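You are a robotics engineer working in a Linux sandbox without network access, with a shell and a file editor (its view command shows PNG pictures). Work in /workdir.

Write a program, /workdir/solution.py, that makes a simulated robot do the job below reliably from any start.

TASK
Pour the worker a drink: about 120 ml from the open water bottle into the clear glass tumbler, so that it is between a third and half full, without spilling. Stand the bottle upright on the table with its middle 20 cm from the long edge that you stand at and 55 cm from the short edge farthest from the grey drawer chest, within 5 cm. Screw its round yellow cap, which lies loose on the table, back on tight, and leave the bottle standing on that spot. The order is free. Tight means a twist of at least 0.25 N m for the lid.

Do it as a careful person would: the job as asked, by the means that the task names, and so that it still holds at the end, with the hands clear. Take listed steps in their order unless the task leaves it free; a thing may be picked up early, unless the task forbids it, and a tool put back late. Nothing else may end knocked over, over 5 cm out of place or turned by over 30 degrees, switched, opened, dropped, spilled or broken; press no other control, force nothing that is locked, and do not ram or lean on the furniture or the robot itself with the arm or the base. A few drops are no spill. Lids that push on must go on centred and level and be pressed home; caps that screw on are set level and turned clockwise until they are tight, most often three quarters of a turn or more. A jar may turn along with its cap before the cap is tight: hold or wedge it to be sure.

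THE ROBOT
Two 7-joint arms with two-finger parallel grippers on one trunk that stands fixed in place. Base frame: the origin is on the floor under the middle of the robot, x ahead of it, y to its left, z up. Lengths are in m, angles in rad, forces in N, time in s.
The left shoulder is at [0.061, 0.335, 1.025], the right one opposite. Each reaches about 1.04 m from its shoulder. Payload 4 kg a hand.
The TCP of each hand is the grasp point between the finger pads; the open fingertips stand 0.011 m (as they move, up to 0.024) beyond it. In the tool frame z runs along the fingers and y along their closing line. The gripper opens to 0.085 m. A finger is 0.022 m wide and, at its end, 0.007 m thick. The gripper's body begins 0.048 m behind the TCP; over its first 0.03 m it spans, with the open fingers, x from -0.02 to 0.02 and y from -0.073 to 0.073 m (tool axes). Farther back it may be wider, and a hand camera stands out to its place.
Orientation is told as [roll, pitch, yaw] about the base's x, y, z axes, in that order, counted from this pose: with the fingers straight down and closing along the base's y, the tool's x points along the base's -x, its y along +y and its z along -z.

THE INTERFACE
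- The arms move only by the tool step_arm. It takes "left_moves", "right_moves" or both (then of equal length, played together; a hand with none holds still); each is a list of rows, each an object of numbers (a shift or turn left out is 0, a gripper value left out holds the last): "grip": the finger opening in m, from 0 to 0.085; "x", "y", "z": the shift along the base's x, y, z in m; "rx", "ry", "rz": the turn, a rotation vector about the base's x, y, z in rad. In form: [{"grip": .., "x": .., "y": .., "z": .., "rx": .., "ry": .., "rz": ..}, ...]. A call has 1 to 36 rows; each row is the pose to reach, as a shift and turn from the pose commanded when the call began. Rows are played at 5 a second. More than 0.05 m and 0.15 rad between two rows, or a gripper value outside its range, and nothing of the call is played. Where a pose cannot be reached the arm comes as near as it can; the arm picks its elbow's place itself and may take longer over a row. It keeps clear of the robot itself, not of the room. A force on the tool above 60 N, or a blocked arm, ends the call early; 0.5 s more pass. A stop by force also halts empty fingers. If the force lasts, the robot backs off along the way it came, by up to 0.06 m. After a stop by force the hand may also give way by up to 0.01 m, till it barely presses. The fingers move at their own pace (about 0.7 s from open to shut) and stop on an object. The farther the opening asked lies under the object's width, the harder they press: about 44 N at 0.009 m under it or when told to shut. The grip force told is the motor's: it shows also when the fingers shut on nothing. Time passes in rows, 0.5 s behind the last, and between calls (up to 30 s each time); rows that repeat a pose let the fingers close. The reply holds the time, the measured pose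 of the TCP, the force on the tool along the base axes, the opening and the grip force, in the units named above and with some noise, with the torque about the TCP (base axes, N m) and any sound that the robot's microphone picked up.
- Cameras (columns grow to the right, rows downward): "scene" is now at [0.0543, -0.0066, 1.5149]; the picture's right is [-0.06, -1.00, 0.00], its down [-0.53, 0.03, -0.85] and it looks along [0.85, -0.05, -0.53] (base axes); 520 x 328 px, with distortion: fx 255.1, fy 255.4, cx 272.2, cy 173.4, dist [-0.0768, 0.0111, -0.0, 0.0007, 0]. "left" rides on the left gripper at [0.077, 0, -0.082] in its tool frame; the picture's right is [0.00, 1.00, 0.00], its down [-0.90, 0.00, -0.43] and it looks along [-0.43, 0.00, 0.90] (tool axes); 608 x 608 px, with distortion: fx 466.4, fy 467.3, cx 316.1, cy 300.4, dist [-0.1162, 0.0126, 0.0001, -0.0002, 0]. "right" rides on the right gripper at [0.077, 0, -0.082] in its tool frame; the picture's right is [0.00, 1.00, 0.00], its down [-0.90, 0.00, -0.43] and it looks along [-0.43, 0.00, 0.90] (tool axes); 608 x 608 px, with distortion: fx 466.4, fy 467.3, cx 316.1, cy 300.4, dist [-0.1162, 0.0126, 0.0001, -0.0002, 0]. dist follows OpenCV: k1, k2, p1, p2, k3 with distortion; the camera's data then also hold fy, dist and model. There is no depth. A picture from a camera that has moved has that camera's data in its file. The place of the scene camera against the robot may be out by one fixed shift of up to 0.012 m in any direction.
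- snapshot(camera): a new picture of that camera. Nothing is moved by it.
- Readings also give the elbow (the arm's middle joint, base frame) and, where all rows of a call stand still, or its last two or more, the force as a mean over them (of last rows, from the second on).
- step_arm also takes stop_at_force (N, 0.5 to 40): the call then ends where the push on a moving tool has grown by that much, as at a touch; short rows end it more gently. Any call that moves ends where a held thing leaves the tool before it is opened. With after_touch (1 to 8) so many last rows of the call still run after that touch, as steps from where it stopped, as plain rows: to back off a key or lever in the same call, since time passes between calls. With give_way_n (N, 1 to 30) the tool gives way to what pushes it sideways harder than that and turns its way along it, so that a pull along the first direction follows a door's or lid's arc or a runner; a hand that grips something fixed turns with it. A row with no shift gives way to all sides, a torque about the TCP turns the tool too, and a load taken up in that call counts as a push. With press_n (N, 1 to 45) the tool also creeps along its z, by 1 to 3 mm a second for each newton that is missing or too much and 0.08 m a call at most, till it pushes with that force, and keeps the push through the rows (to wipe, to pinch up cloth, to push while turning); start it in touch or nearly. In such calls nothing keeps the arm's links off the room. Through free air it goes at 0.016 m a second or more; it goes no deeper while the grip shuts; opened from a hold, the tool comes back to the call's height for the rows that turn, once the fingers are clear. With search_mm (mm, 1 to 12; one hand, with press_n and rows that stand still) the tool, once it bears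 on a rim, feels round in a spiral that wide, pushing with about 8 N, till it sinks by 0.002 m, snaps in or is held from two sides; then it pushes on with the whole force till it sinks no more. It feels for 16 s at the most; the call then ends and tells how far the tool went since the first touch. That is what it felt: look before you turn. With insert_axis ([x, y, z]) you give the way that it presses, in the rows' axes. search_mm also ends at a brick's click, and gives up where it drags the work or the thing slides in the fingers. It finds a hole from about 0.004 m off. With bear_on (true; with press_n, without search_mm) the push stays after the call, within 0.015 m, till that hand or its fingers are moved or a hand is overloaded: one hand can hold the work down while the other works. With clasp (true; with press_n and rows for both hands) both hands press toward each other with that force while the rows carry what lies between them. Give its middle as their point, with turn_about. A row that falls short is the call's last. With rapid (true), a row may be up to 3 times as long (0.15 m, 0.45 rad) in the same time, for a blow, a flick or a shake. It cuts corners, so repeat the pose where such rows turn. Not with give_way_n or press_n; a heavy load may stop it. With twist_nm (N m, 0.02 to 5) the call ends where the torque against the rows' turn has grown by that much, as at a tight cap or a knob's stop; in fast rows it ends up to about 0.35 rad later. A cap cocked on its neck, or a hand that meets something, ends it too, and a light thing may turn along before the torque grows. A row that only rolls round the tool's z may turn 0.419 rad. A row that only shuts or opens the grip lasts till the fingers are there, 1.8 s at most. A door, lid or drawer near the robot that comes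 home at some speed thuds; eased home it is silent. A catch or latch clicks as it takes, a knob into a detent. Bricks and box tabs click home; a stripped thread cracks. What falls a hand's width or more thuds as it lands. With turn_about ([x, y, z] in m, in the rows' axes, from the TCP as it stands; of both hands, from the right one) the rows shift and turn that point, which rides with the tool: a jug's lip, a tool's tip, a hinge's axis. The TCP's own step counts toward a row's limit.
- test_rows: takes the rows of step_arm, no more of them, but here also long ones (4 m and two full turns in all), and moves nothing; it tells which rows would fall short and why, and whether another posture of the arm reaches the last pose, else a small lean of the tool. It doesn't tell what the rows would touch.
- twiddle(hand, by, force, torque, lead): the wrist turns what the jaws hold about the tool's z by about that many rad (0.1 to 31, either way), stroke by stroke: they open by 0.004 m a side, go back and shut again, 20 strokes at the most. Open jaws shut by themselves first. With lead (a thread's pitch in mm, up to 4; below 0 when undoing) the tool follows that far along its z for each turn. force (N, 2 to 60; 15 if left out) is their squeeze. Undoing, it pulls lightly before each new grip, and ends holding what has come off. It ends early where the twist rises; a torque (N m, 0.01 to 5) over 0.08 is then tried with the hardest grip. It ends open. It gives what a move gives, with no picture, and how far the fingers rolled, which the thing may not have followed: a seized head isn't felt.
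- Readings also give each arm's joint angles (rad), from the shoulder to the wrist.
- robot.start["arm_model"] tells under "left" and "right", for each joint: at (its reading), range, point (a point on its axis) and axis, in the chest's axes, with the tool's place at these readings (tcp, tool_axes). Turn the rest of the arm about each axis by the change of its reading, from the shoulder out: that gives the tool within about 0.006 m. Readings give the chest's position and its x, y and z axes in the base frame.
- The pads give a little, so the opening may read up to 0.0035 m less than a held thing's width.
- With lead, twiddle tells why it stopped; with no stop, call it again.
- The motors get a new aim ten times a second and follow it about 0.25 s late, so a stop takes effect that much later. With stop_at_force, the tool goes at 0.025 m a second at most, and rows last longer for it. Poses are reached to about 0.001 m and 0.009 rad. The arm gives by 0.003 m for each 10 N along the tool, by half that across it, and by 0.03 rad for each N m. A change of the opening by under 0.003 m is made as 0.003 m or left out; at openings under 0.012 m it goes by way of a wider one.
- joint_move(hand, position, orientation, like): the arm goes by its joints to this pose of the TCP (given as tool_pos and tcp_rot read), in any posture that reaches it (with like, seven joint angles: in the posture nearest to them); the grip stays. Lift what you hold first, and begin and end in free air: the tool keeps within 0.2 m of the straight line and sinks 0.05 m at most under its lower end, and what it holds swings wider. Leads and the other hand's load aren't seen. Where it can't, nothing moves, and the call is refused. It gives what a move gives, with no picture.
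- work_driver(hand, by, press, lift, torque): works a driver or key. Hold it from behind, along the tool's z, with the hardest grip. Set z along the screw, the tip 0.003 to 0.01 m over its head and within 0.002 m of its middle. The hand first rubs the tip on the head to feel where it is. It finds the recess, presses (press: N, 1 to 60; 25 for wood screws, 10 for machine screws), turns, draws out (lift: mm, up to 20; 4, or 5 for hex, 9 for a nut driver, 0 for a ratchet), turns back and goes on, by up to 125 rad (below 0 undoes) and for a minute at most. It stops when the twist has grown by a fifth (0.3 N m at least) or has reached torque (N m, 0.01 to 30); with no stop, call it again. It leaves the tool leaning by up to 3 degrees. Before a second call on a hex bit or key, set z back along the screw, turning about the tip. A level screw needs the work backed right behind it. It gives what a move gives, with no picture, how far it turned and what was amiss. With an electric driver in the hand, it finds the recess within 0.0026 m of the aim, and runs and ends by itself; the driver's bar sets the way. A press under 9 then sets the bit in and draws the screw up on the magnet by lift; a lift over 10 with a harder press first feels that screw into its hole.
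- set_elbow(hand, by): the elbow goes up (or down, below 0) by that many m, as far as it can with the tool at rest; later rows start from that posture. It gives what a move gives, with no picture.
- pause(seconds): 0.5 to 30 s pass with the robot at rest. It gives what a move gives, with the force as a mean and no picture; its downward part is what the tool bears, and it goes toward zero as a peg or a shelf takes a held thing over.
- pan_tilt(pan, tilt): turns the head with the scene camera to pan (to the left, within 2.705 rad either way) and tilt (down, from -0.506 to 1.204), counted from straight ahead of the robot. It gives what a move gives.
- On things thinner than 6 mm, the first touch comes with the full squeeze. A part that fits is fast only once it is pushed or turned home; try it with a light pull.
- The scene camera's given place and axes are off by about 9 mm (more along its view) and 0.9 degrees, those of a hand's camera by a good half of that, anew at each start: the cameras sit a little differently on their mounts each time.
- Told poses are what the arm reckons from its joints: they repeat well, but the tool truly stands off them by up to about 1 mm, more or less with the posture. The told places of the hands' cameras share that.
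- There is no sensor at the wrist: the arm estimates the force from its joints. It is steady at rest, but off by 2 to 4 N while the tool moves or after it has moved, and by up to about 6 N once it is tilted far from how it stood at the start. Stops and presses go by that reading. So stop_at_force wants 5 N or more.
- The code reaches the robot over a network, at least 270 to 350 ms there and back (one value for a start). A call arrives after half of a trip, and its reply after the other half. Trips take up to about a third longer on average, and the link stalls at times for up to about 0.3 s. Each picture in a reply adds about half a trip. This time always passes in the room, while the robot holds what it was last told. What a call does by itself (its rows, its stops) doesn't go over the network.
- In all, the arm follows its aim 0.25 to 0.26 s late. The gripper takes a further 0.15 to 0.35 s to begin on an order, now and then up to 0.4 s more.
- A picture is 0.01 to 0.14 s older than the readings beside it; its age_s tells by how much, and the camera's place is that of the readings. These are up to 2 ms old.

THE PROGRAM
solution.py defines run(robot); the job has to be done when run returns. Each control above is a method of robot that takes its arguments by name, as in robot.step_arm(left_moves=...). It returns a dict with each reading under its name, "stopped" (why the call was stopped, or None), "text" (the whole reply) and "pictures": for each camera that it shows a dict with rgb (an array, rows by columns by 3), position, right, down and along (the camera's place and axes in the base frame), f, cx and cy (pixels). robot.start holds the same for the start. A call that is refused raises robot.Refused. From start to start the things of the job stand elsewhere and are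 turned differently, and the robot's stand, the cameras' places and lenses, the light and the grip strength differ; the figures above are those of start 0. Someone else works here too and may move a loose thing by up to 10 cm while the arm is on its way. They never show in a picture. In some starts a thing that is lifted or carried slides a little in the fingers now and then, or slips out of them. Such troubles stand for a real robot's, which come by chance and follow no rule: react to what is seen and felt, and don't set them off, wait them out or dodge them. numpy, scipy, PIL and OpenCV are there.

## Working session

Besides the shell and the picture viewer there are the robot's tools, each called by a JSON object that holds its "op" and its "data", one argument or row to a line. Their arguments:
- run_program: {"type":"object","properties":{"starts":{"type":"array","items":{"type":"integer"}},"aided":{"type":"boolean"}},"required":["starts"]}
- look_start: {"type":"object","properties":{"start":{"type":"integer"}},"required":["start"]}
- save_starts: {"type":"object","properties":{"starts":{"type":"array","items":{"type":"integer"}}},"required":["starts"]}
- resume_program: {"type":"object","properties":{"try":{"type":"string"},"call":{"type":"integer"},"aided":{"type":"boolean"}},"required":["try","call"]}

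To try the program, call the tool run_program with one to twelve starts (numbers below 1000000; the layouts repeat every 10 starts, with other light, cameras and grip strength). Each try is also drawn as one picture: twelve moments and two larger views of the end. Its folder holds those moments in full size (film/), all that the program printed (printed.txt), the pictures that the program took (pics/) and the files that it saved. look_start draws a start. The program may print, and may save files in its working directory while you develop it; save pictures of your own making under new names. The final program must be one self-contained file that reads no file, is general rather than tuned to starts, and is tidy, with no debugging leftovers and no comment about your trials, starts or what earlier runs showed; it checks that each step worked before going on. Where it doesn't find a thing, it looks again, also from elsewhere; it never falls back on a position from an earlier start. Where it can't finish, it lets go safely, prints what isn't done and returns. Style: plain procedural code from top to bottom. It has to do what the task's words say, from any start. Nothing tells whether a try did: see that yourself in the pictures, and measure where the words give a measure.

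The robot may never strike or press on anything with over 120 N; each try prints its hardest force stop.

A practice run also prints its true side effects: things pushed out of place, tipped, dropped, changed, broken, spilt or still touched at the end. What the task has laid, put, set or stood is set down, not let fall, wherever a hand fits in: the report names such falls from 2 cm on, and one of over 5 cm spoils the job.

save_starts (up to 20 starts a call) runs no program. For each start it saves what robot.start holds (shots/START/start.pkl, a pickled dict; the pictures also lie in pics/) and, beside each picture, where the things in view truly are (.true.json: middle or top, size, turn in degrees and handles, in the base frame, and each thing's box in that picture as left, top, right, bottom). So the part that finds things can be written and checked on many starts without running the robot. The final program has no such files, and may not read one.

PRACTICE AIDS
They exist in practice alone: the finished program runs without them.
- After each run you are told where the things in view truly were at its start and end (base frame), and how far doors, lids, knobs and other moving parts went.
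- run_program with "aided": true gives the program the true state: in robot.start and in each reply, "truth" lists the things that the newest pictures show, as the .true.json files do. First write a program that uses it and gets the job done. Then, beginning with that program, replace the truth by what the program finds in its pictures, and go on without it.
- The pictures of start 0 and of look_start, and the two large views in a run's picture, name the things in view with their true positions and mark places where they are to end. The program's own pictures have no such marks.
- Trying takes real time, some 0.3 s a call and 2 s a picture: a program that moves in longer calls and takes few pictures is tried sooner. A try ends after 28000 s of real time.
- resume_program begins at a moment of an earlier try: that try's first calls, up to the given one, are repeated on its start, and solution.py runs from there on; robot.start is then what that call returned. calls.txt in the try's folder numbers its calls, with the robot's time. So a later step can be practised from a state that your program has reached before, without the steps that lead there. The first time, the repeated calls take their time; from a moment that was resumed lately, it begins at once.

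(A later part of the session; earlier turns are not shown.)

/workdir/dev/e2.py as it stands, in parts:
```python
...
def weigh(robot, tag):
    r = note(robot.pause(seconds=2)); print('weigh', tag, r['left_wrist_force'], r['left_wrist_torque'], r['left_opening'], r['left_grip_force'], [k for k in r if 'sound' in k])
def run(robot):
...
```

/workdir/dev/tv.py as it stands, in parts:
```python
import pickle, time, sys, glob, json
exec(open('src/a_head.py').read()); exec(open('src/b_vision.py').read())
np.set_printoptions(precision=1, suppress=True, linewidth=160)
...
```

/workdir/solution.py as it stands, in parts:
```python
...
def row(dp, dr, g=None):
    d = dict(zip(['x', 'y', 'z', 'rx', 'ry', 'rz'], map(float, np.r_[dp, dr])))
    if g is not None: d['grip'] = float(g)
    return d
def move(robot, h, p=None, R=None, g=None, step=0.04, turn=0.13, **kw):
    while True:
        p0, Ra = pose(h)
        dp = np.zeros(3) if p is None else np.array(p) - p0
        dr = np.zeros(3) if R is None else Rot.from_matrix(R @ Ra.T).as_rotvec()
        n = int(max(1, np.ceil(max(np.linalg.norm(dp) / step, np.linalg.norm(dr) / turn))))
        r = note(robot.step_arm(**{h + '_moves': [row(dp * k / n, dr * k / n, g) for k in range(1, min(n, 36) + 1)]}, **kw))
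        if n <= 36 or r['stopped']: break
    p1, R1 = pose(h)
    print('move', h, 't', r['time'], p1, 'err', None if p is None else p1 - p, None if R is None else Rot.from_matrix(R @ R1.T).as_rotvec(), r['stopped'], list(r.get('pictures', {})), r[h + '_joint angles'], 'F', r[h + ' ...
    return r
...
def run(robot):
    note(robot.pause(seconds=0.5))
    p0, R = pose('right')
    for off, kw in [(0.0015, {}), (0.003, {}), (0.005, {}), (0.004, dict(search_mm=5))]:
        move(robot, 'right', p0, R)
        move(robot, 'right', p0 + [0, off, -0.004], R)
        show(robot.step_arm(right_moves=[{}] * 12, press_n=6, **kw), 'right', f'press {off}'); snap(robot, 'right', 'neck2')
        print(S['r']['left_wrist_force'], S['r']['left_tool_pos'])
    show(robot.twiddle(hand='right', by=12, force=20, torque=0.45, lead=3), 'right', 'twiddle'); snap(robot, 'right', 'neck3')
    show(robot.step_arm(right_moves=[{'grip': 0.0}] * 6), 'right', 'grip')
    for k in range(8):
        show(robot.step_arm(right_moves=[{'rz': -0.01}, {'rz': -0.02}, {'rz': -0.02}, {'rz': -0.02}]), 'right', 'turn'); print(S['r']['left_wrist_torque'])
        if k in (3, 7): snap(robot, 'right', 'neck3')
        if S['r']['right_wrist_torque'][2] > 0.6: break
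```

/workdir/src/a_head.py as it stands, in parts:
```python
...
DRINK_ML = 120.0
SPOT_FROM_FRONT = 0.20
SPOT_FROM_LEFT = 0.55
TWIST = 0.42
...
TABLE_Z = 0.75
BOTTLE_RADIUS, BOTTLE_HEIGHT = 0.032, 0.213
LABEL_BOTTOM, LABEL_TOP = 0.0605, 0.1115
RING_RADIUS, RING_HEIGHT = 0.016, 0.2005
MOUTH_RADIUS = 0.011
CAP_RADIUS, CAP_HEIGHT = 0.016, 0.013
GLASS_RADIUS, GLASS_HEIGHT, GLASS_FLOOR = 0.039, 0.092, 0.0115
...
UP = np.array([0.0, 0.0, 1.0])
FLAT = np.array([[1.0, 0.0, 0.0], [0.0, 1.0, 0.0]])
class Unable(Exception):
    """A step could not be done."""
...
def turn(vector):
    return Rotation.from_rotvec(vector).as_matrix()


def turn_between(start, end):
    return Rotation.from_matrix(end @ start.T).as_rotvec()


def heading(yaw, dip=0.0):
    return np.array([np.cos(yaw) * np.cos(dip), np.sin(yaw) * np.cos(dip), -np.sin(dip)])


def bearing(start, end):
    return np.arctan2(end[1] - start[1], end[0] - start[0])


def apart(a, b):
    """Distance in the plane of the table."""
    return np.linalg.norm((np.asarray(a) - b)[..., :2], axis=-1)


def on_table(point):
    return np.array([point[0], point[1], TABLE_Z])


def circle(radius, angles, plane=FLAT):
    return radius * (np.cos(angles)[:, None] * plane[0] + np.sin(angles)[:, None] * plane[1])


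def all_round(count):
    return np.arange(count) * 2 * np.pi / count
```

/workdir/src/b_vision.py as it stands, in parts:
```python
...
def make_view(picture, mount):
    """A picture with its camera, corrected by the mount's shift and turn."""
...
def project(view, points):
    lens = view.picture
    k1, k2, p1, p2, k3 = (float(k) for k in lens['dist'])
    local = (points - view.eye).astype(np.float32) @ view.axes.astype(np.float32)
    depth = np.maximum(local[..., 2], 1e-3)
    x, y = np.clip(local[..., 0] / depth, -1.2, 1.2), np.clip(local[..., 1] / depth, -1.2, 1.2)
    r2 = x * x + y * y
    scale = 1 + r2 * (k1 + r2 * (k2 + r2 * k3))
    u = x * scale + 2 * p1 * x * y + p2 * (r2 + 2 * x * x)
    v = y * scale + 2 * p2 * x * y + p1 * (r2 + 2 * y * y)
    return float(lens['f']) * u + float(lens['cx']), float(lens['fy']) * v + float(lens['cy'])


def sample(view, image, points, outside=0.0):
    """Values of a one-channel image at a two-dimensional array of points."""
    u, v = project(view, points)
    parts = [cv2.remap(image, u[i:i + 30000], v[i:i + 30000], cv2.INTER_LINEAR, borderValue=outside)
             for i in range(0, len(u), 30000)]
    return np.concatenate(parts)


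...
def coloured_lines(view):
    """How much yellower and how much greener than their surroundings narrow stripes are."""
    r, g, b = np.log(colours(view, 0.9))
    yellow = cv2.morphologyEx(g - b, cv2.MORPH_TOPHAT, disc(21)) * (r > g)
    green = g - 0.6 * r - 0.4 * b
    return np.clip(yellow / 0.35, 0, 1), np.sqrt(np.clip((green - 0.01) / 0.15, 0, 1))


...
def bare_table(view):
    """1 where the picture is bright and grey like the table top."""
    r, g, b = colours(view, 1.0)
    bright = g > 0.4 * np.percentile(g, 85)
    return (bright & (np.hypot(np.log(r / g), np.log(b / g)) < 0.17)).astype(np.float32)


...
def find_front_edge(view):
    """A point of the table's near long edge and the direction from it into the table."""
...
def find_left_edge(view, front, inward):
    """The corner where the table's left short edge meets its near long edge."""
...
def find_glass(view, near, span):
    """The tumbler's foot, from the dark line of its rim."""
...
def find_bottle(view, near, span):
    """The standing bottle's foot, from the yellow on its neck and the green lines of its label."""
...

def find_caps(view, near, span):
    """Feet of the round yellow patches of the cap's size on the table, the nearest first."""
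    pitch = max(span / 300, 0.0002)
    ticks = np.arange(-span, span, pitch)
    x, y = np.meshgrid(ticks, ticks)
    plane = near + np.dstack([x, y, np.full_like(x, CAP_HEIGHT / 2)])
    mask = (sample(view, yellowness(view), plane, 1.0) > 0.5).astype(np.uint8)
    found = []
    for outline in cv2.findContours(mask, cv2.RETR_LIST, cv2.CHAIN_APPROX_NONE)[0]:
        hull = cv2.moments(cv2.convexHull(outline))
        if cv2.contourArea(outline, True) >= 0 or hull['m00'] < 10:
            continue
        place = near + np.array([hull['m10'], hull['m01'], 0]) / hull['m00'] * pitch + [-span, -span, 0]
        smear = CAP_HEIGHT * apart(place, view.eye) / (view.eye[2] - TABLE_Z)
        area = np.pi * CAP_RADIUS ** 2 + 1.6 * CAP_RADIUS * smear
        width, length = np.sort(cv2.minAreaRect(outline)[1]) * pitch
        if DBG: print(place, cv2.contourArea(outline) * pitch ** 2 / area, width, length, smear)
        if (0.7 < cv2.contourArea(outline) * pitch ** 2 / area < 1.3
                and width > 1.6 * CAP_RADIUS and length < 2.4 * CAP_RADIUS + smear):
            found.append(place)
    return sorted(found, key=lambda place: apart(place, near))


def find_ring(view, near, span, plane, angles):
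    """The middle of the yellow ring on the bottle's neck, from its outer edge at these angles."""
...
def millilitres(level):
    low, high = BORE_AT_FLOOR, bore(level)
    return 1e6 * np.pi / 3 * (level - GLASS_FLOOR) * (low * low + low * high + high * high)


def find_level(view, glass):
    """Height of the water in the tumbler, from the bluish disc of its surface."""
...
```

```bash
cd /workdir; python3 - <<'EOF'
s=open('src/b_vision.py').read()
s=s.replace("        if DBG: print(place, cv2.contourArea(outline) * pitch ** 2 / area, width, length, smear)\n","")
s=s.replace("(0.7 < cv2.contourArea(outline) * pitch ** 2 / area < 1.3","(0.5 < cv2.contourArea(outline) * pitch ** 2 / area < 1.3").replace("width > 1.6 * CAP_RADIUS","width > 1.4 * CAP_RADIUS")
s=s.replace("(view.eye[2] - TABLE_Z)","(view.eye[2] - near[2])")
s=s.replace("local = (points - view.eye).astype(np.float32) @ view.axes.astype(np.float32)","local = (points - view.eye.astype(points.dtype)) @ view.axes.astype(points.dtype)")
s=s.replace("    u, v = project(view, points)\n    parts","    u, v = project(view, points.astype(np.float32))\n    parts")
s=s.replace('''def find_caps(''','''def find_label_top(view, foot, axes):
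    """How far a held bottle has slid along its axis, from the top line of its label."""
    green = coloured_lines(view)[1]
    axis = axes[:, 0]
    arc = circle(BOTTLE_RADIUS, np.linspace(-0.8, 0.8, 25), np.array([-axes[:, 2], axes[:, 1]]))
    slides = np.arange(-0.03, 0.02, 0.0005)
    lines = foot + (LABEL_TOP + slides[:, None, None]) * axis + arc
    on, above, below = (sample(view, green, lines + d * axis) for d in (0, 0.003, -0.003))
    ridge = (on - np.maximum(above, below)).mean(axis=1)
    return slides[np.argmax(ridge)], ridge.max()


def find_caps(''')
open('src/b_vision.py','w').write(s)
EOF
cat > src/c_arm.py <<'EOF'

# ---------------------------------------------------------------- the hands

FINGERS_DOWN = np.diag([-1.0, 1.0, -1.0])
CAMERA_PLACE, CAMERA_LEAN = np.array([0.077, 0.0, -0.082]), 0.444
WRIST_LENGTH = 0.31
FINGERTIP = 0.0235          # beyond the TCP, at the cap's width
OPEN = 0.085


def level_hand(yaw, dip=0.0):
    """Tool axes pointing along yaw, with the camera on top."""
    z, y = heading(yaw, dip), heading(yaw - np.pi / 2)
    return np.column_stack([np.cross(y, z), y, z])


def hanging_hand(yaw=0.0, lean=0.0, roll=0.0):
    """Tool axes pointing down and leaning along yaw, with the camera behind before the roll."""
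    return level_hand(yaw, np.pi / 2 - lean) @ turn((np.pi + roll) * UP)


# Ready poses above everything on the table: place, tool axes and the joint angles to come near.
POSTURES = {
    ('left', 'hanging'): ([0.48, 0.33, 1.12], hanging_hand(0, 0, -0.8), [0, 0.3, 0, 1.35, 0, 1.5, 2.3]),
    ('left', 'level'): ([0.58, 0.16, 1.10], level_hand(-0.35, 0.45), [0.35, 0.3, 0, 2.1, 0, -0.4, 0]),
    ('right', 'hanging'): ([0.46, -0.36, 1.12], hanging_hand(0, 0, 0.9), [0, 0.3, 0, 1.35, 0, 1.5, 2.3]),
    ('right', 'watching'): ([0.52, -0.42, 1.10], hanging_hand(0.9, 0.2), [-0.2, 0.4, 0, 1.4, 0, 1.3, -2.0]),
}


def order(job, control, **arguments):
    """Runs one control of the robot and keeps its readings."""
    job.readings = getattr(job.robot, control)(**arguments)
    return job.readings['stopped']


def tool(job, hand):
    axes = Rotation.from_euler('xyz', job.readings[hand + '_tcp_rot']).as_matrix() @ FINGERS_DOWN
    return np.array(job.readings[hand + '_tool_pos']), axes


def look(job, hand):
    return make_view(job.robot.snapshot(camera=hand)['pictures'][hand], job.mount[hand])


def follow(job, hand, poses, **options):
    """Plays poses, one a row; returns why the arm stopped, or None."""
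    for first in range(0, len(poses), 36):
        place, axes = tool(job, hand)
        rows = [dict(zip(('x', 'y', 'z', 'rx', 'ry', 'rz'), np.r_[p - place, turn_between(axes, r)].tolist()))
                for p, r in poses[first:first + 36]]
        stopped = order(job, 'step_arm', **{hand + '_moves': rows}, **options)
        if stopped:
            return stopped
    return None


def between(start, end, shares):
    swing = turn_between(start[1], end[1])
    return [(start[0] + s * (end[0] - start[0]), turn(s * swing) @ start[1]) for s in shares]


def eased(count):
    t = np.arange(1, count + 1) / count
    return t * t * (3 - 2 * t)


def move(job, hand, place, axes, pace=0.04, **options):
    """A straight move that starts and ends softly; pace is its longest row."""
    start = tool(job, hand)
    length = max(np.linalg.norm(place - start[0]), 0.3 * np.linalg.norm(turn_between(start[1], axes)))
    return follow(job, hand, between(start, (place, axes), eased(int(1.5 * length / pace) + 1)), **options)


def move_exactly(job, hand, place, axes, pace=0.04, within=0.0006):
    for _ in range(4):
        stopped = move(job, hand, place, axes, pace)
        if stopped or np.linalg.norm(tool(job, hand)[0] - place) < within:
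            break
    return stopped


def set_grip(job, hand, opening):
    order(job, 'step_arm', **{hand + '_moves': [{'grip': opening}]})


def holds(job, hand, width):
    return abs(job.readings[hand + '_opening'] - width) < 0.2 * width and job.readings[hand + '_grip_force'] > 4


def stretch(job, hand, place, axes):
    """Distance from the shoulder to the wrist; the arm manages 0.25 to 0.735."""
    return np.linalg.norm(place - WRIST_LENGTH * axes[:, 2] - job.shoulder[hand])


def hand_balls(job, hand, opening):
    """The hand and a bottle in it as balls: middle in the tool's frame, and radius."""
    balls = [(0, 0, -0.085, 0.04), (0.077, 0, -0.095, 0.03), (0.06, 0.03, -0.17, 0.03), (0.06, -0.03, -0.17, 0.03)]
    balls += [(0, 0, -z, 0.048) for z in (0.13, 0.19, 0.25, 0.31)]
    for side in (-1, 1):
        balls += [(0, side * (opening / 2 + 0.001), z, 0.011) for z in (0.01, -0.01)]
        balls += [(0, side * (0.3 * opening + 0.031), z, 0.017) for z in (-0.035, -0.06)]
    if hand == 'left' and job.hold is not None:
        balls += [(*(job.hold + [h, 0, 0]), BOTTLE_RADIUS) for h in (0.015, 0.05, 0.09, 0.13)]
    return np.array(balls)


def clearance(job, hand, poses, opening, bottle=True):
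    """The least gap between the hand at these poses and the tumbler and the standing bottle."""
    balls = hand_balls(job, hand, opening)
    middles = np.array([place + balls[:, :3] @ axes.T for place, axes in poses])
    things = [(job.glass, GLASS_RADIUS, GLASS_HEIGHT)]
    if bottle and not (hand == 'left' and job.hold is not None):
        things += [(job.bottle, BOTTLE_RADIUS, 0.16), (job.bottle, 0.022, BOTTLE_HEIGHT)]
    gaps = [np.hypot(np.maximum(apart(middles, foot) - radius, 0), np.maximum(middles[..., 2] - TABLE_Z - height, 0))
            - balls[:, 3] for foot, radius, height in things if foot is not None]
    return np.min(gaps) if gaps else 1.0


def depth_on_table(job, place):
    return (place - job.corner) @ job.inward


def raised(job, hand, pose, height):
    """The pose lifted to a height above the table, and drawn in as far as the arm needs."""
    place, axes = pose
    place = np.array([place[0], place[1], max(place[2], TABLE_Z + height)])
    while stretch(job, hand, place, axes) > 0.725:
        place = place + 0.005 * heading(bearing(place, job.shoulder[hand]))
    return place, axes


def travel(job, hand, place, axes, pace=0.04):
    """Moves round or over the tumbler and the bottle where they are in the way."""
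    start, end = tool(job, hand), (np.asarray(place, float), axes)
    routes = [[]]
    if job.corner is not None:
        middle, half_turned = between(start, end, [0.5])[0]
        aside = heading(bearing(start[0], end[0]) + np.pi / 2)
        routes += [[(middle + shift * aside, half_turned)] for shift in (0.04, -0.04, 0.08, -0.08)
                   if 0.045 < depth_on_table(job, middle + shift * aside) < 0.22]
    for height in (0.14, 0.21, 0.27):
        high = [raised(job, hand, pose, height) for pose in (start, end)]
        routes += [high[:1], high[1:], high]

    def merit(rank):
        stops = [start, *routes[rank], end]
        poses = [pose for a, b in zip(stops, stops[1:]) for pose in between(a, b, np.linspace(0, 1, 25))]
        return min(clearance(job, hand, poses, job.readings[hand + '_opening']), 0.025) - 0.0005 * rank

    for stop in [*routes[max(range(len(routes)), key=merit)], end]:
        stopped = move(job, hand, *stop, pace)
        if stopped:
            return stopped
    if np.linalg.norm(tool(job, hand)[0] - end[0]) > 0.01:
        return 'the arm fell short'
    return None


def stand_by(job, hand, posture=None):
    """Brings an empty hand to a ready pose, by default that of its present posture."""
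    place, axes, _ = POSTURES[hand, job.posture[hand]]
    travel(job, hand, place, axes)
    if posture not in (None, job.posture[hand]):
        place, axes, joints = POSTURES[hand, posture]
        angles = Rotation.from_matrix(axes @ FINGERS_DOWN).as_euler('xyz').tolist()
        order(job, 'joint_move', hand=hand, position=place, orientation=angles, like=joints)
        job.posture[hand] = posture


def take_posture(job, hand, posture):
    if job.posture[hand] != posture:
        stand_by(job, hand, posture)


def calibrate(job, hand, sightings):
    """The place of a thing seen with the hand rolled several ways, or None if the views disagree.

    Each sighting is a view and the point found in it.  All that this camera has seen so far
    also tells how it sits on its mount.  Across the picture a sighting is the more exact, since
    that doesn't depend on the thing's height.
    """
    groups = job.sightings[hand] + [[(view.picture, np.array(project(view, point)), point) for view, point in sightings]]

    def misfit(unknowns):
        errors = [unknowns[:3] / 0.003, unknowns[3:6] / 0.005]
        for group, (x, y) in zip(groups, unknowns[6:].reshape(-1, 2)):
            for picture, pixel, point in group:
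                seen = project(make_view(picture, unknowns[:6]), np.array([x, y, point[2]]))
                errors.append((seen - pixel) / [1.0, 3.0])
        return np.concatenate(errors)

    fit = least_squares(misfit, np.concatenate([job.mount[hand]] + [group[0][2][:2] for group in groups]), x_scale=0.001)
    if np.abs(fit.fun).max() > 5:
        return None
    job.sightings[hand], job.mount[hand] = groups, fit.x[:6]
    return np.array([*fit.x[-2:], sightings[0][1][2]])

EOF
cat > src/d_job.py <<'EOF'

# ---------------------------------------------------------------- looking round

# Where each hand looks at the table from: place, yaw and lean.
LOOKOUTS = {
    'left': [([0.53, 0.40, 1.17], 0.1, 0.2), ([0.58, 0.16, 1.15], -0.3, 0.3),
             ([0.56, 0.58, 1.12], 0.3, 0.3), ([0.44, 0.30, 1.20], -0.2, 0.1)],
    'right': [([0.55, -0.16, 1.20], 0.0, 0.22), ([0.60, -0.34, 1.12], -0.3, 0.3),
              ([0.62, -0.06, 1.12], 0.1, 0.35), ([0.44, -0.22, 1.20], -0.3, 0.1)],
}
GLASS_SEEN, BOTTLE_SEEN = 0.25, 0.45


def note_missing(job, view):
    """Fills in whatever isn't known yet and shows in this view."""
    if job.front is None:
        job.front, job.inward = find_front_edge(view) or (None, None)
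    if job.front is None:
        return
    if job.corner is None:
        job.corner = find_left_edge(view, job.front, job.inward)
    middle = on_table(view.eye)
    middle += (0.28 - (middle - job.front) @ job.inward) * job.inward
    if job.glass is None:
        place, quality = find_glass(view, middle, 0.3)
        job.glass = place if quality > GLASS_SEEN else None
    if job.bottle is None:
        place, quality = find_bottle(view, middle, 0.3)
        job.bottle = place if quality > BOTTLE_SEEN else None
    if job.cap is None:
        job.cap = next((place for place in find_caps(view, middle, 0.4)
                        if 0 < (place - job.front) @ job.inward < 0.5), None)


def look_round(job, hands):
    """Looks from one lookout after another till the table's corner and all three things are known."""
    for turn_number in range(4):
        for hand in hands:
            place, yaw, lean = LOOKOUTS[hand][turn_number]
            take_posture(job, hand, 'hanging')
            travel(job, hand, place, hanging_hand(yaw, lean))
            view = look(job, hand)
            job.overview.setdefault(hand, view)
            note_missing(job, view)
            stand_by(job, hand)
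            missing = [name for name in ('corner', 'glass', 'bottle', 'cap') if getattr(job, name) is None]
            if not missing:
                return
    raise Unable('not found: ' + ', '.join(missing))


def look_again(job, name):
    setattr(job, name, None)
    hands = ['right'] if job.hold is not None else ['right', 'left']
    for hand in hands:
        stand_by(job, hand)
    look_round(job, hands)


def goal_spot(job):
    return job.corner + SPOT_FROM_FRONT * job.inward - SPOT_FROM_LEFT * np.cross(UP, job.inward)


# ---------------------------------------------------------------- handling the bottle

GRASP_HEIGHT = 0.085
CARRY_HEIGHT = 0.025
SQUEEZED_WIDTH = 0.056
BOTTLE_GRIP_N = 15.0


def side_approach(job, foot):
    """The yaw at which the left hand best comes at a bottle there, and what it costs."""
    def cost(yaw):
        axes = level_hand(yaw)
        poses = [(foot + GRASP_HEIGHT * UP - back * axes[:, 2], axes) for back in (0, 0.035, 0.07)]
        return (3 * max(0.025 - clearance(job, 'left', poses, OPEN, bottle=False), 0)
                + max(0.34 - stretch(job, 'left', *poses[-1]), 0)
                + 3 * max(stretch(job, 'left', *poses[0]) - 0.7, 0)
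                + 0.02 * abs(yaw + 0.4))

    yaw = min(np.arange(-1.2, 0.55, 0.1), key=cost)
    return yaw, cost(yaw)


def sight_bottle(job, yaw, back, height, dip):
    """Where the left camera sees the bottle from that far before its last known place."""
    travel(job, 'left', job.bottle - back * heading(yaw) + height * UP, level_hand(yaw, dip))
    place, quality = find_bottle(look(job, 'left'), job.bottle, 0.13)
    return place if quality > BOTTLE_SEEN else None


def grasp_bottle(job):
    """Takes the standing bottle by its label with the left hand."""
    for _ in range(7):
        take_posture(job, 'left', 'level')
        yaw = side_approach(job, job.bottle)[0]
        axes = level_hand(yaw)
        for back, height, dip in ((0.14, 0.20, 0.45), (0.07, GRASP_HEIGHT, 0.0)):
            place = sight_bottle(job, yaw, back, height, dip)
            moved = place is None or apart(place, job.bottle) > 0.015
            job.bottle = job.bottle if place is None else place
            if moved:
                break
        if moved:
            if place is None and dip > 0:
                look_again(job, 'bottle')
            continue
        grasp = job.bottle + GRASP_HEIGHT * UP + 0.003 * axes[:, 2]
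        move(job, 'left', grasp - 0.06 * axes[:, 2], axes)
        if not move(job, 'left', grasp, axes, 0.01, stop_at_force=10):
            for opening in (0.064, 0.058, 0.054, 0.051, 0.048):
                set_grip(job, 'left', opening)
                if job.readings['left_grip_force'] > BOTTLE_GRIP_N:
                    break
            if holds(job, 'left', SQUEEZED_WIDTH):
                place, axes = tool(job, 'left')
                job.hold = np.array([TABLE_Z - place[2], 0, (job.bottle - place) @ axes[:, 2]])
                job.label_line, quality = find_label_top(look(job, 'left'), place + axes @ job.hold, axes)
                if quality > 0.25 and abs(job.label_line) < 0.008:
                    return
        release_bottle(job)
    raise Unable('the bottle could not be grasped')


def bottle_secure(job):
    """Whether the bottle still sits in the fingers as it was taken."""
    if not holds(job, 'left', SQUEEZED_WIDTH):
        return False
    place, axes = tool(job, 'left')
    line, quality = find_label_top(look(job, 'left'), place + axes @ job.hold, axes)
    return quality > 0.25 and abs(line - job.label_line) < 0.008


def held_foot(job):
    place, axes = tool(job, 'left')
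    return on_table(place + axes @ job.hold)


def upright_pose(job, foot, yaw, height):
    axes = level_hand(yaw)
    return foot + height * UP - axes @ job.hold, axes


def hand_yaw(job):
    return bearing((0, 0), tool(job, 'left')[1][:, 2])


def stand_bottle(job):
    """Lowers the held bottle till the table bears it."""
    foot, yaw = held_foot(job), hand_yaw(job)
    move(job, 'left', *upright_pose(job, foot, yaw, -0.002), 0.005, stop_at_force=10)
    job.bottle = held_foot(job)


def release_bottle(job):
    set_grip(job, 'left', 0.068)
    set_grip(job, 'left', OPEN)
    job.hold = None
    place, axes = tool(job, 'left')
    move(job, 'left', place - 0.075 * axes[:, 2], axes, 0.02)


def carry_bottle(job, foot, yaw):
    """Brings the bottle upright to just above a place, taking it anew if it slips."""
    for _ in range(6):
        if job.hold is None:
            grasp_bottle(job)
        stopped = move(job, 'left', *upright_pose(job, held_foot(job), hand_yaw(job), CARRY_HEIGHT), 0.01)
        if not stopped and bottle_secure(job):
            stopped = travel(job, 'left', *upright_pose(job, foot, yaw, CARRY_HEIGHT), 0.018)
            if not stopped and bottle_secure(job):
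                job.bottle = held_foot(job)
                return
        stand_bottle(job)
        release_bottle(job)
    raise Unable('the bottle could not be carried')


def put_bottle(job, foot):
    """Stands the bottle on a place and keeps hold of it."""
    carry_bottle(job, foot, side_approach(job, foot)[0])
    stand_bottle(job)


# ---------------------------------------------------------------- handling the cap

CAP_GRIP_HEIGHT = FINGERTIP + 0.0025
OVER_BOTTLE = 0.26


def capping_spot(job):
    """A bare place that the right hand reaches from straight above and the left from the side."""
    view = job.overview.get('right', job.overview['left'])
    bare = bare_table(view)
    patch = np.concatenate([circle(radius, all_round(24)) for radius in (0.015, 0.025, 0.035, 0.045)])
    goal = goal_spot(job)

    def cost(place):
        reach = stretch(job, 'right', place + OVER_BOTTLE * UP, FINGERS_DOWN)
        return (2 * max(reach - 0.69, 0) + 20 * max(reach - 0.72, 0)
                + 0.5 * max(0.08 - depth_on_table(job, place), 0)
                + 3 * max(0.135 - apart(place, job.glass), 0)
                + 2 * max(0.13 - apart(place, job.bottle), 0)
                + max(0.17 - apart(place, goal), 0) + 0.1 * apart(place, goal)
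                + 0.5 * (1 - sample(view, bare, place + patch[None], 1.0).mean()))

    places = [goal + (depth - SPOT_FROM_FRONT) * job.inward - right * np.cross(UP, job.inward)
              for depth in np.arange(0.05, 0.15, 0.01) for right in np.arange(0, 0.5, 0.01)]
    return min(sorted(places, key=cost)[:60], key=lambda place: cost(place) + side_approach(job, place)[1])


def cap_pose(job, hand, foot, lean, roll):
    """The tool's pose that holds a cap lying there with the ends of the fingers."""
    yaw = bearing(job.shoulder[hand], foot) if lean else 0.0
    axes = hanging_hand(yaw, lean, roll)
    height = CAP_GRIP_HEIGHT - FINGERTIP * (1 - np.cos(lean)) + 0.011 * np.sin(lean)
    return foot + height * UP - (height - 0.008) * np.tan(lean) * heading(yaw), axes


def lean_to_reach(job, hand, feet):
    return next((lean for lean in np.arange(0.1, 0.7, 0.05)
                 if all(stretch(job, hand, *cap_pose(job, hand, foot, lean, 0)) < 0.69 for foot in feet)), 0.7)


def rolls(hand):
    """Three rolls a quarter turn apart within the wrist's range, the one to work at last."""
    return np.array([3.3, 1.8, 0.3]) * (1 if hand == 'right' else -1)


def sight_cap(job, hand, lean, least_back):
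    """Measures the cap's place from above with the hand rolled three ways."""
    poses = [cap_pose(job, hand, job.cap, lean, roll) for roll in rolls(hand)]
    sweep = [cap_pose(job, hand, job.cap, lean, roll) for roll in np.linspace(*rolls(hand)[::2], 12)]
    back = next((back for back in np.arange(least_back, 0.23, 0.02)
                 if clearance(job, hand, [(p - back * r[:, 2], r) for p, r in sweep], OPEN) > 0.02), 0.23)
    travel(job, hand, poses[1][0] - max(back, 0.12) * poses[1][1][:, 2], poses[1][1])
    sightings = []
    for place, axes in poses:
        move(job, hand, place - back * axes[:, 2], axes)
        view = look(job, hand)
        found = find_caps(view, job.cap, 0.13)
        if not found:
            look_again(job, 'cap')
            return False
        found = find_caps(view, found[0], 0.04) or found
        if apart(found[0], job.cap) > 0.025:
            job.cap = found[0]
            return False
        sightings.append((view, found[0] + CAP_HEIGHT / 2 * UP))
    place = calibrate(job, hand, sightings)
    job.cap = on_table(sightings[-1][1] if place is None else place)
    return place is not None


def pick_cap(job, hand, lean):
    """One try at taking the cap and lifting it a little."""
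    if not sight_cap(job, hand, lean, 0.05):
        return False

    def room(roll):
        return min(clearance(job, hand, [cap_pose(job, hand, job.cap, lean, roll)], 0.05), 0.02)

    roll = max(np.linspace(*rolls(hand)[::-2], 7), key=lambda roll: room(roll) - 0.002 * abs(roll))
    place, axes = cap_pose(job, hand, job.cap, lean, roll)
    set_grip(job, hand, 0.05)
    move(job, hand, tool(job, hand)[0], axes)
    move_exactly(job, hand, place - 0.025 * axes[:, 2], axes)
    found = find_caps(look(job, hand), job.cap, 0.04)
    if found and apart(found[0], job.cap) < 0.004 and not move(job, hand, place, axes, 0.006, stop_at_force=10):
        move_exactly(job, hand, place, axes)
        set_grip(job, hand, 0.023)
        if holds(job, hand, 2 * CAP_RADIUS):
            grasp, axes = tool(job, hand)
            job.cap_hold = (hand, axes.T @ (job.cap - grasp) * [1, 0, 1])
            if not move(job, hand, place + 0.02 * UP, axes, 0.008) and holds(job, hand, 2 * CAP_RADIUS):
                return True
    let_go_of_cap(job, hand)
    return False


def let_go_of_cap(job, hand):
    """Sets the cap down below the hand if it is still held, and draws back with open fingers."""
    place, axes = tool(job, hand)
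    if job.cap_hold is not None:
        job.cap = on_table(place + axes @ job.cap_hold[1])
        if holds(job, hand, 2 * CAP_RADIUS):
            move(job, hand, job.cap - axes @ job.cap_hold[1], axes, 0.006, stop_at_force=10)
    job.cap_hold = None
    set_grip(job, hand, 0.05)
    place, axes = tool(job, hand)
    if place[2] < TABLE_Z + 0.1:
        move(job, hand, place - 0.1 * axes[:, 2], axes, 0.025)
    set_grip(job, hand, OPEN)


def cap_within_reach(job):
    return (stretch(job, 'right', job.cap + 0.1 * UP, FINGERS_DOWN) < 0.7
            and apart(job.cap, goal_spot(job)) > 0.13 and apart(job.cap, job.bottle) > 0.09)


def fetch_cap(job):
    """The left hand, leaning as far as it must, lays the cap where the right can take it straight."""
    for _ in range(8):
        if cap_within_reach(job):
            stand_by(job, 'left')
            return
        take_posture(job, 'left', 'hanging')
        spot = capping_spot(job)
        lean = lean_to_reach(job, 'left', [job.cap, spot])
        if pick_cap(job, 'left', lean):
            swing = bearing(job.shoulder['left'], spot) - bearing(job.shoulder['left'], job.cap)
            axes = turn(swing * UP) @ tool(job, 'left')[1]
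            travel(job, 'left', spot + 0.02 * UP - axes @ job.cap_hold[1], axes, 0.025)
            let_go_of_cap(job, 'left')
            found = find_caps(look(job, 'left'), job.cap, 0.13)
            if found:
                job.cap = found[0]
            else:
                look_again(job, 'cap')
    raise Unable('the cap could not be fetched')


def calibrate_right_camera(job):
    for _ in range(4):
        if sight_cap(job, 'right', 0.0, 0.18):
            break
    move(job, 'right', tool(job, 'right')[0], hanging_hand(0, 0, 0.9))


# ---------------------------------------------------------------- pouring

WATCH_YAW, WATCH_DIP, WATCH_DISTANCE = 0.9, 0.7, 0.29
POUR_YAW = -0.25
FIRST_TILT, LAST_TILT = np.radians([45.0, 110.0])
ML_PER_RAD = 1000.0         # the most that tilting further lets out of this bottle
DRAIN_S, STOP_S = 3.0, 1.0  # how long the flow goes on at a steady tilt, and when tilting back
WATER_SEEN = 0.02


def watch_glass(job):
    """Puts the right camera where it looks at the tumbler, and measures its place."""
    for _ in range(5):
        take_posture(job, 'right', 'watching')
        axes = hanging_hand(WATCH_YAW, np.pi / 2 - WATCH_DIP - CAMERA_LEAN)
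        eye = job.glass + 0.07 * UP - WATCH_DISTANCE * heading(WATCH_YAW, WATCH_DIP)
        travel(job, 'right', eye - axes @ CAMERA_PLACE, axes)
        view = look(job, 'right')
        place, quality = find_glass(view, job.glass, 0.13)
        if quality < GLASS_SEEN:
            look_again(job, 'glass')
            continue
        moved = apart(place, job.glass) > 0.02
        job.glass = place
        if not moved:
            return view
    raise Unable('the tumbler could not be kept in view')


def pour_pose(job, tilt, mouth):
    """The left hand's pose at this tilt; mouth is the middle of the bottle's mouth in its frame."""
    upright = level_hand(POUR_YAW)
    axes = turn(tilt * upright[:, 2]) @ upright
    over_table = CARRY_HEIGHT + BOTTLE_HEIGHT * np.cos(tilt) + 0.032 * np.sin(tilt)
    back = np.interp(tilt, [0, FIRST_TILT], [0.13, 0.012])
    lip = job.glass - back * upright[:, 1] + max(GLASS_HEIGHT + 0.025, over_table) * UP
    return lip - axes @ (mouth + [0, MOUTH_RADIUS, 0]), axes


def tilt_bottle(job, end, mouth, pace):
    tilts = job.tilt + (end - job.tilt) * eased(int(1.5 * abs(end - job.tilt) / pace) + 1)
    stopped = follow(job, 'left', [pour_pose(job, tilt, mouth) for tilt in tilts])
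    job.tilt = end
    return stopped


def sight_mouth(job, view, mouth):
    """The mouth's place in the left hand's frame, corrected by where the neck's ring shows."""
    place, axes = tool(job, 'left')
    expected = place + axes @ (mouth - [BOTTLE_HEIGHT - RING_HEIGHT, 0, 0])
    ring, quality = find_ring(view, expected, 0.025, axes.T[1:], all_round(32))
    if quality < 0.2:
        return None
    sight = (ring - view.eye) / np.linalg.norm(ring - view.eye)
    across = np.eye(3) - np.outer(sight, sight)
    slips = across @ axes[:, ::2]
    shift = np.linalg.solve(slips.T @ slips + 0.1 * np.eye(2), slips.T @ across @ (ring - expected))
    return mouth + [shift[0], 0, shift[1]]


def water_in_glass(job, view):
    level, contrast = find_level(view, job.glass)
    return millilitres(level) if contrast > WATER_SEEN else 0.0


def pour_once(job):
    """Tilts the bottle over the tumbler till the drink is in or something has moved."""
    mouth = job.hold + [BOTTLE_HEIGHT, 0, 0]
    stopped = tilt_bottle(job, FIRST_TILT, mouth, 0.06)
    then, flow = job.readings['time'], 0.0
    while not stopped and holds(job, 'left', SQUEEZED_WIDTH) and job.tilt < LAST_TILT:
        now, view = job.readings['time'], look(job, 'right')
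        glass, quality = find_glass(view, job.glass, 0.008)
        if quality < 0.6 * GLASS_SEEN or apart(glass, job.glass) > 0.006:
            break
        seen = sight_mouth(job, view, mouth)
        mouth = mouth if seen is None else (mouth + seen) / 2
        poured = max(water_in_glass(job, view), job.poured)
        if now > then:
            flow = 0.3 * flow + 0.7 * (poured - job.poured) / (now - then)
        then, job.poured = now, poured
        if poured + flow * STOP_S > DRINK_ML - 1:
            break
        longest = np.interp(np.degrees(job.tilt), [60, 70, 78], np.radians([6.0, 3.0, 1.3]))
        step = 0.5 * (DRINK_ML - poured - flow * DRAIN_S) / ML_PER_RAD
        step = longest if poured == 0 else np.clip(step, 0.004 if flow < 2 else 0.0, longest)
        stopped = tilt_bottle(job, job.tilt + step, mouth, 0.06)
    tilt_bottle(job, min(job.tilt, max(job.tilt - 0.3, FIRST_TILT)), mouth, 0.12)
    tilt_bottle(job, 0.0, mouth, 0.07)


def pour(job):
    watch_glass(job)
    for _ in range(6):
        glass = job.glass
        carry_bottle(job, glass + 0.141 * heading(POUR_YAW + np.pi / 2), POUR_YAW)
        watch_glass(job)
        if apart(glass, job.glass) > 0.01:
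            continue
        pour_once(job)
        if not bottle_secure(job):
            stand_bottle(job)
            release_bottle(job)
        job.poured = water_in_glass(job, watch_glass(job))
        if job.poured > DRINK_ML - 10:
            return
    raise Unable('the tumbler holds only %.0f ml' % job.poured)


# ---------------------------------------------------------------- capping

CAP_SINKS = 0.0065          # how far the cap drops over the neck before it is turned
THREAD_LEAD_MM = 3.0


def cap_in_fingers(job):
    """The held cap's foot as the right camera shows it, in the tool's frame."""
    place, axes = tool(job, 'right')
    found = find_caps(look(job, 'right'), place + axes @ job.cap_hold[1], 0.04)
    return axes.T @ (found[0] - place) if found else None


def sight_neck(job):
    """The place of the bottle's foot, from its neck as seen past the held cap."""
    near = job.bottle + RING_HEIGHT * UP
    sightings = []
    for roll in rolls('right')[1:]:
        axes = hanging_hand(0, 0, roll)
        if move(job, 'right', on_table(near) + OVER_BOTTLE * UP, axes):
            return None
        view = look(job, 'right')
        arc = bearing(near, view.eye) + np.linspace(-1.3, 1.3, 41)
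        near, quality = find_ring(view, near, 0.008, FLAT, arc)
        if quality < 0.25:
            return None
        sightings.append((view, near))
    place = calibrate(job, 'right', sightings)
    return None if place is None else on_table(place)


def seat_cap(job):
    """Lets the held cap down over the neck; true once it has sunk onto the thread."""
    hold = job.cap_hold[1]
    for _ in range(4):
        foot = sight_neck(job)
        if not holds(job, 'right', 2 * CAP_RADIUS):
            return False
        if foot is None:
            continue
        job.bottle = foot
        axes = hanging_hand(0, 0, rolls('right')[-1])
        on_rim = foot + BOTTLE_HEIGHT * UP - axes @ hold
        move_exactly(job, 'right', on_rim + 0.003 * UP, axes, 0.01, 0.0004)
        for options in ({}, {'search_mm': 3}):
            order(job, 'step_arm', right_moves=[{}] * 12, press_n=6, **options)
            height = tool(job, 'right')[0][2]
            if height < on_rim[2] - 0.6 * CAP_SINKS and holds(job, 'right', 2 * CAP_RADIUS):
                if options:
                    move(job, 'right', np.array([*on_rim[:2], height]), axes)
                return True
        move(job, 'right', tool(job, 'right')[0] + 0.012 * UP, axes, 0.008)
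    return False


def tighten_cap(job):
    """Turns the seated cap; true if it has run down its thread and is tight."""
    rolled = 0.0
    for _ in range(2):
        stopped = order(job, 'twiddle', hand='right', by=8.0, force=20, torque=TWIST, lead=THREAD_LEAD_MM)
        rolled += abs(job.readings['fingers rolled'])
        if stopped and 'torque asked' in stopped:
            break
    else:
        return False
    return rolled > 2.5


def cap_bottle(job):
    for _ in range(8):
        if not cap_within_reach(job) and job.hold is not None:
            put_bottle(job, goal_spot(job))
        if not cap_within_reach(job):
            stand_by(job, 'right')
            if job.hold is not None:
                release_bottle(job)
            fetch_cap(job)
        if job.hold is None or apart(job.bottle, goal_spot(job)) > 0.02:
            put_bottle(job, goal_spot(job))
        take_posture(job, 'right', 'hanging')
        if not pick_cap(job, 'right', 0.0):
            continue
        spot = capping_spot(job)
        taken = cap_in_fingers(job)
        move(job, 'right', *raised(job, 'right', tool(job, 'right'), OVER_BOTTLE), 0.025)
        if holds(job, 'right', 2 * CAP_RADIUS):
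            move(job, 'right', spot + OVER_BOTTLE * UP, hanging_hand(0, 0, rolls('right')[1]))
        if holds(job, 'right', 2 * CAP_RADIUS):
            now = cap_in_fingers(job)
            put_bottle(job, spot)
            if seat_cap(job):
                job.cap_hold = None
                tight = tighten_cap(job)
                set_grip(job, 'right', OPEN)
                place, axes = tool(job, 'right')
                move(job, 'right', place + 0.03 * UP, axes, 0.015)
                move(job, 'right', place + 0.03 * UP, hanging_hand(0, 0, rolls('right')[1]))
                stand_by(job, 'right')
                if tight:
                    return
                raise Unable('the cap did not come tight')
            put_bottle(job, goal_spot(job))
        let_go_of_cap(job, 'right')
    raise Unable('the cap could not be set on the neck')


# ---------------------------------------------------------------- the job

def leave_bottle(job):
    """Stands the bottle on its spot, lets go and checks that it is there."""
    for _ in range(3):
        put_bottle(job, goal_spot(job))
        yaw = hand_yaw(job)
        release_bottle(job)
        place = sight_bottle(job, yaw, 0.14, 0.20, 0.45)
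        if place is None:
            look_again(job, 'bottle')
        else:
            job.bottle = place
        if apart(job.bottle, goal_spot(job)) < 0.02:
            stand_by(job, 'left')
            return
    raise Unable('the bottle does not stand on its spot')


def let_go_safely(job):
    if job.hold is not None:
        if job.tilt > 0:
            tilt_bottle(job, 0.0, job.hold + [BOTTLE_HEIGHT, 0, 0], 0.07)
        stand_bottle(job)
        release_bottle(job)
    if job.cap_hold is not None:
        let_go_of_cap(job, job.cap_hold[0])
    for hand in ('left', 'right'):
        stand_by(job, hand)


def run(robot):
    chest = np.array(robot.start['chest position'])
    job = SimpleNamespace(
        robot=robot, readings=robot.start,
        shoulder={hand: chest + arm['point'][1] for hand, arm in robot.start['arm_model'].items()},
        posture={'left': 'hanging', 'right': 'hanging'},
        mount={'left': np.zeros(6), 'right': np.zeros(6)}, sightings={'left': [], 'right': []}, overview={},
        front=None, inward=None, corner=None, glass=None, bottle=None, cap=None,
        hold=None, label_line=0.0, cap_hold=None, tilt=0.0, poured=0.0)
    to_do = ['pour the drink', 'screw the cap on', 'stand the bottle on its spot']
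    try:
        look_round(job, ['left', 'right'])
        fetch_cap(job)
        calibrate_right_camera(job)
        for step in (pour, cap_bottle, leave_bottle):
            step(job)
            to_do.pop(0)
        print('Done: about %.0f ml poured, the cap is tight and the bottle is on its spot.' % job.poured)
    except (Unable, robot.Refused) as reason:
        print('Not done: %s (%s).' % (', '.join(to_do), reason))
        let_go_safely(job)
EOF
cat > dev/debug.py <<'EOF'


import pickle as _pk, sys as _sys, time as _time
np.set_printoptions(precision=4, suppress=True, linewidth=200)
_D = {'n': 0, 'job': None, 'truth': {}}
def _stack():
    f = _sys._getframe(2); names = []
    while f and f.f_code.co_name != 'run':
        if not f.f_code.co_name.startswith(('_', '<')) and f.f_code.co_name not in ('follow', 'order'): names.append(f.f_code.co_name)
        f = f.f_back
    return '/'.join(names[::-1])
_order = order
def order(job, control, **a):
    _D['job'] = job
    s = _order(job, control, **a); r = job.readings
    h = a.get('hand') or ('left' if 'left_moves' in a else 'right')
    extra = [l for l in r['text'].split('\n') if not l.startswith(('left', 'right', 'chest', 'head', 'time'))]
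    print('  %6.1f %s %s %s p%s F%s T%s o%.4f g%.1f q%s %s %s' % (r['time'], h[0], _stack(), {k: v for k, v in a.items() if k in ('press_n', 'search_mm', 'by')} or '', r[h + '_tool_pos'], r[h + '_wrist_force'], r[h + '_wrist_torque'][2], r[h + '_opening'], r[h + '_grip_force'], np.round(r[h + '_joint angles'], 1).tolist(), 'STOP ' + s if s else '', extra or ''))
    return s
def look(job, hand):
    r = job.robot.snapshot(camera=hand); p = r['pictures'][hand]
    _D['n'] += 1
    tr = {t['name']: t for t in r.get('truth', []) if t['name'] in ('water bottle', 'tumbler', 'lid')}
    _D['truth'].update(tr)
    meta = {k: v for k, v in p.items() if k != 'rgb'}
    meta.update(hand=hand, where=_stack(), truth=tr, mount=job.mount[hand], tools={h: tool(job, h) for h in ('left', 'right')}, time=job.readings['time'],
                state={k: getattr(job, k) for k in ('glass', 'bottle', 'cap', 'hold', 'cap_hold', 'tilt', 'poured', 'corner', 'inward')})
    _pk.dump(meta, open('v%03d.pkl' % _D['n'], 'wb')); cv2.imwrite('v%03d.png' % _D['n'], np.ascontiguousarray(p['rgb'][..., ::-1]))
    print('LOOK v%03d %s %s tilt %.1f' % (_D['n'], hand, meta['where'], np.degrees(job.tilt)), [(k[0], t['centre'], t['tilt'], t['yaw']) for k, t in tr.items()])
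    return make_view(p, job.mount[hand])
def _wrap(name):
    f = globals()[name]
    def _g(*a, **k):
        t = _time.time(); r = f(*a, **k)
        print('    =', name, r, ('mount', a[0].mount[a[1]] * 1000) if name == 'calibrate' else '', '%.2fs' % (_time.time() - t) if _time.time() - t > 0.5 else '')
        return r
    globals()[name] = _g
for _n in ('find_front_edge', 'find_left_edge', 'find_glass', 'find_bottle', 'find_label_top', 'find_caps', 'find_ring', 'find_level', 'calibrate', 'capping_spot', 'sight_mouth', 'cap_in_fingers', 'lean_to_reach'):
    _wrap(_n)
EOF
cat > dev/build.sh <<'EOF'
cd /workdir; cat src/a_head.py src/b_vision.py src/c_arm.py src/d_job.py > clean.py
if [ "$1" = clean ]; then cp clean.py solution.py; else cat clean.py dev/debug.py $1 > solution.py; fi
python3 -c "import ast;ast.parse(open('solution.py').read())"; wc -l clean.py
EOF
sh dev/build.sh
```

```text
1108 clean.py
```

{"op": "run_program", "data": {
  "starts": [0],
  "aided": true
}}

```text
start 0: the program ran to its end; ended at 122 s after 60 calls; force stops 0; side effects: none; picture: runs/009_start0/film.png
truly, at the start (base frame, m): water bottle middle [0.803, -0.036, 0.856], turned 128.0 degrees; tumbler middle [0.714, -0.185, 0.796], turned -122.0 degrees; table marking spot top [0.85, 0.23, 0.75], turned -90.0 degrees
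truly, at the end (base frame, m): water bottle middle [0.803, -0.036, 0.856], turned 128.0 degrees; tumbler middle [0.714, -0.185, 0.796], turned -122.0 degrees; table marking spot top [0.85, 0.23, 0.75], turned -90.0 degrees; left marking template middle [0.665, 0.375, 0.759], turned -5.0 degrees; left insole middle [0.701, 0.397, 0.755], turned -3.0 degrees; pen middle [0.674, 0.158, 0.755], turned -63.0 degrees
3, 0.3297, 1.1203] F[-1.0, 1.5, 1.2] T-0.06 o0.0847 g0.1 q[-0.4, 0.3, -0.6, 1.3, 0.2, 1.6, 2.2]  
    97.0 r fetch_cap/look_again/look_round/travel/move  p[0.62, -0.0594, 1.1203] F[-1.5, -1.5, -1.6] T0.04 o0.0851 g0.1 q[0.5, 0.5, 0.0, 1.0, 0.1, 1.3, 2.7]  
LOOK v012 right fetch_cap/look_again/look_round tilt 0.0 [('w', [0.803, -0.036, 0.856], 0, 128.0), ('t', [0.714, -0.185, 0.796], 0, -122.0), ('l', [0.826, -0.004, 0.766], 90, -36.0)]
    = find_caps []  
   101.1 r fetch_cap/look_again/look_round/stand_by/travel/move  p[0.4594, -0.3611, 1.1201] F[-0.8, 0.9, -0.8] T-0.08 o0.0851 g0.0 q[0.1, 0.2, 0.3, 1.4, -0.1, 1.5, 2.4]  
   104.0 l fetch_cap/look_again/look_round/travel/move  p[0.5597, 0.5804, 1.1204] F[0.3, 0.2, -0.6] T0.1 o0.0847 g0.0 q[-1.0, 0.5, -0.8, 1.2, 0.4, 1.3, 3.1]  
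LOOK v013 left fetch_cap/look_again/look_round tilt 0.0 [('w', [0.803, -0.036, 0.856], 0, 128.0), ('t', [0.714, -0.185, 0.796], 0, -122.0)]
    = find_caps []  
   107.6 l fetch_cap/look_again/look_round/stand_by/travel/move  p[0.4801, 0.3289, 1.1197] F[0.3, 0.0, 0.2] T0.04 o0.0847 g0.0 q[-0.5, 0.3, -0.7, 1.3, 0.2, 1.6, 2.1]  
   110.0 r fetch_cap/look_again/look_round/travel/move  p[0.4404, -0.2198, 1.1994] F[-0.8, -3.0, -0.9] T0.06 o0.0851 g0.1 q[0.4, 0.2, 0.1, 1.2, 0.0, 1.7, 2.5]  
LOOK v014 right fetch_cap/look_again/look_round tilt 0.0 [('w', [0.803, -0.036, 0.856], 0, 128.0), ('t', [0.714, -0.185, 0.796], 0, -122.0)]
    = find_caps []  
   112.8 r fetch_cap/look_again/look_round/stand_by/travel/move  p[0.4597, -0.3603, 1.1199] F[-1.8, -1.2, -0.7] T-0.08 o0.0851 g0.0 q[0.1, 0.2, 0.3, 1.4, -0.1, 1.5, 2.4]  
   116.2 l fetch_cap/look_again/look_round/travel/move  p[0.4403, 0.3004, 1.2003] F[-0.2, -1.2, -0.1] T0.12 o0.0847 g0.0 q[-0.8, 0.2, -1.1, 1.2, 0.2, 1.7, 3.1]  
LOOK v015 left fetch_cap/look_again/look_round tilt 0.0 [('w', [0.803, -0.036, 0.856], 0, 128.0), ('t', [0.714, -0.185, 0.796], 0, -122.0)]
    = find_caps []  
   120.1 l fetch_cap/look_again/look_round/stand_by/travel/move  p[0.4798, 0.3302, 1.1192] F[0.3, -0.6, 0.5] T0.1 o0.0847 g0.1 q[-0.5, 0.4, -0.8, 1.3, 0.3, 1.6, 2.1]  
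Not done: pour the drink, screw the cap on, stand the bottle on its spot (not found: cap).
   121.2 l let_go_safely/stand_by/travel/move  p[0.4799, 0.33, 1.1205] F[0.4, -0.6, -0.4] T-0.03 o0.0847 g0.1 q[-0.5, 0.4, -0.8, 1.3, 0.3, 1.6, 2.1]  
   122.3 r let_go_safely/stand_by/travel/move  p[0.4598, -0.36, 1.1202] F[-0.3, -0.2, -0.2] T-0.12 o0.0851 g0.0 q[0.1, 0.2, 0.3, 1.4, -0.1, 1.5, 2.4]
```

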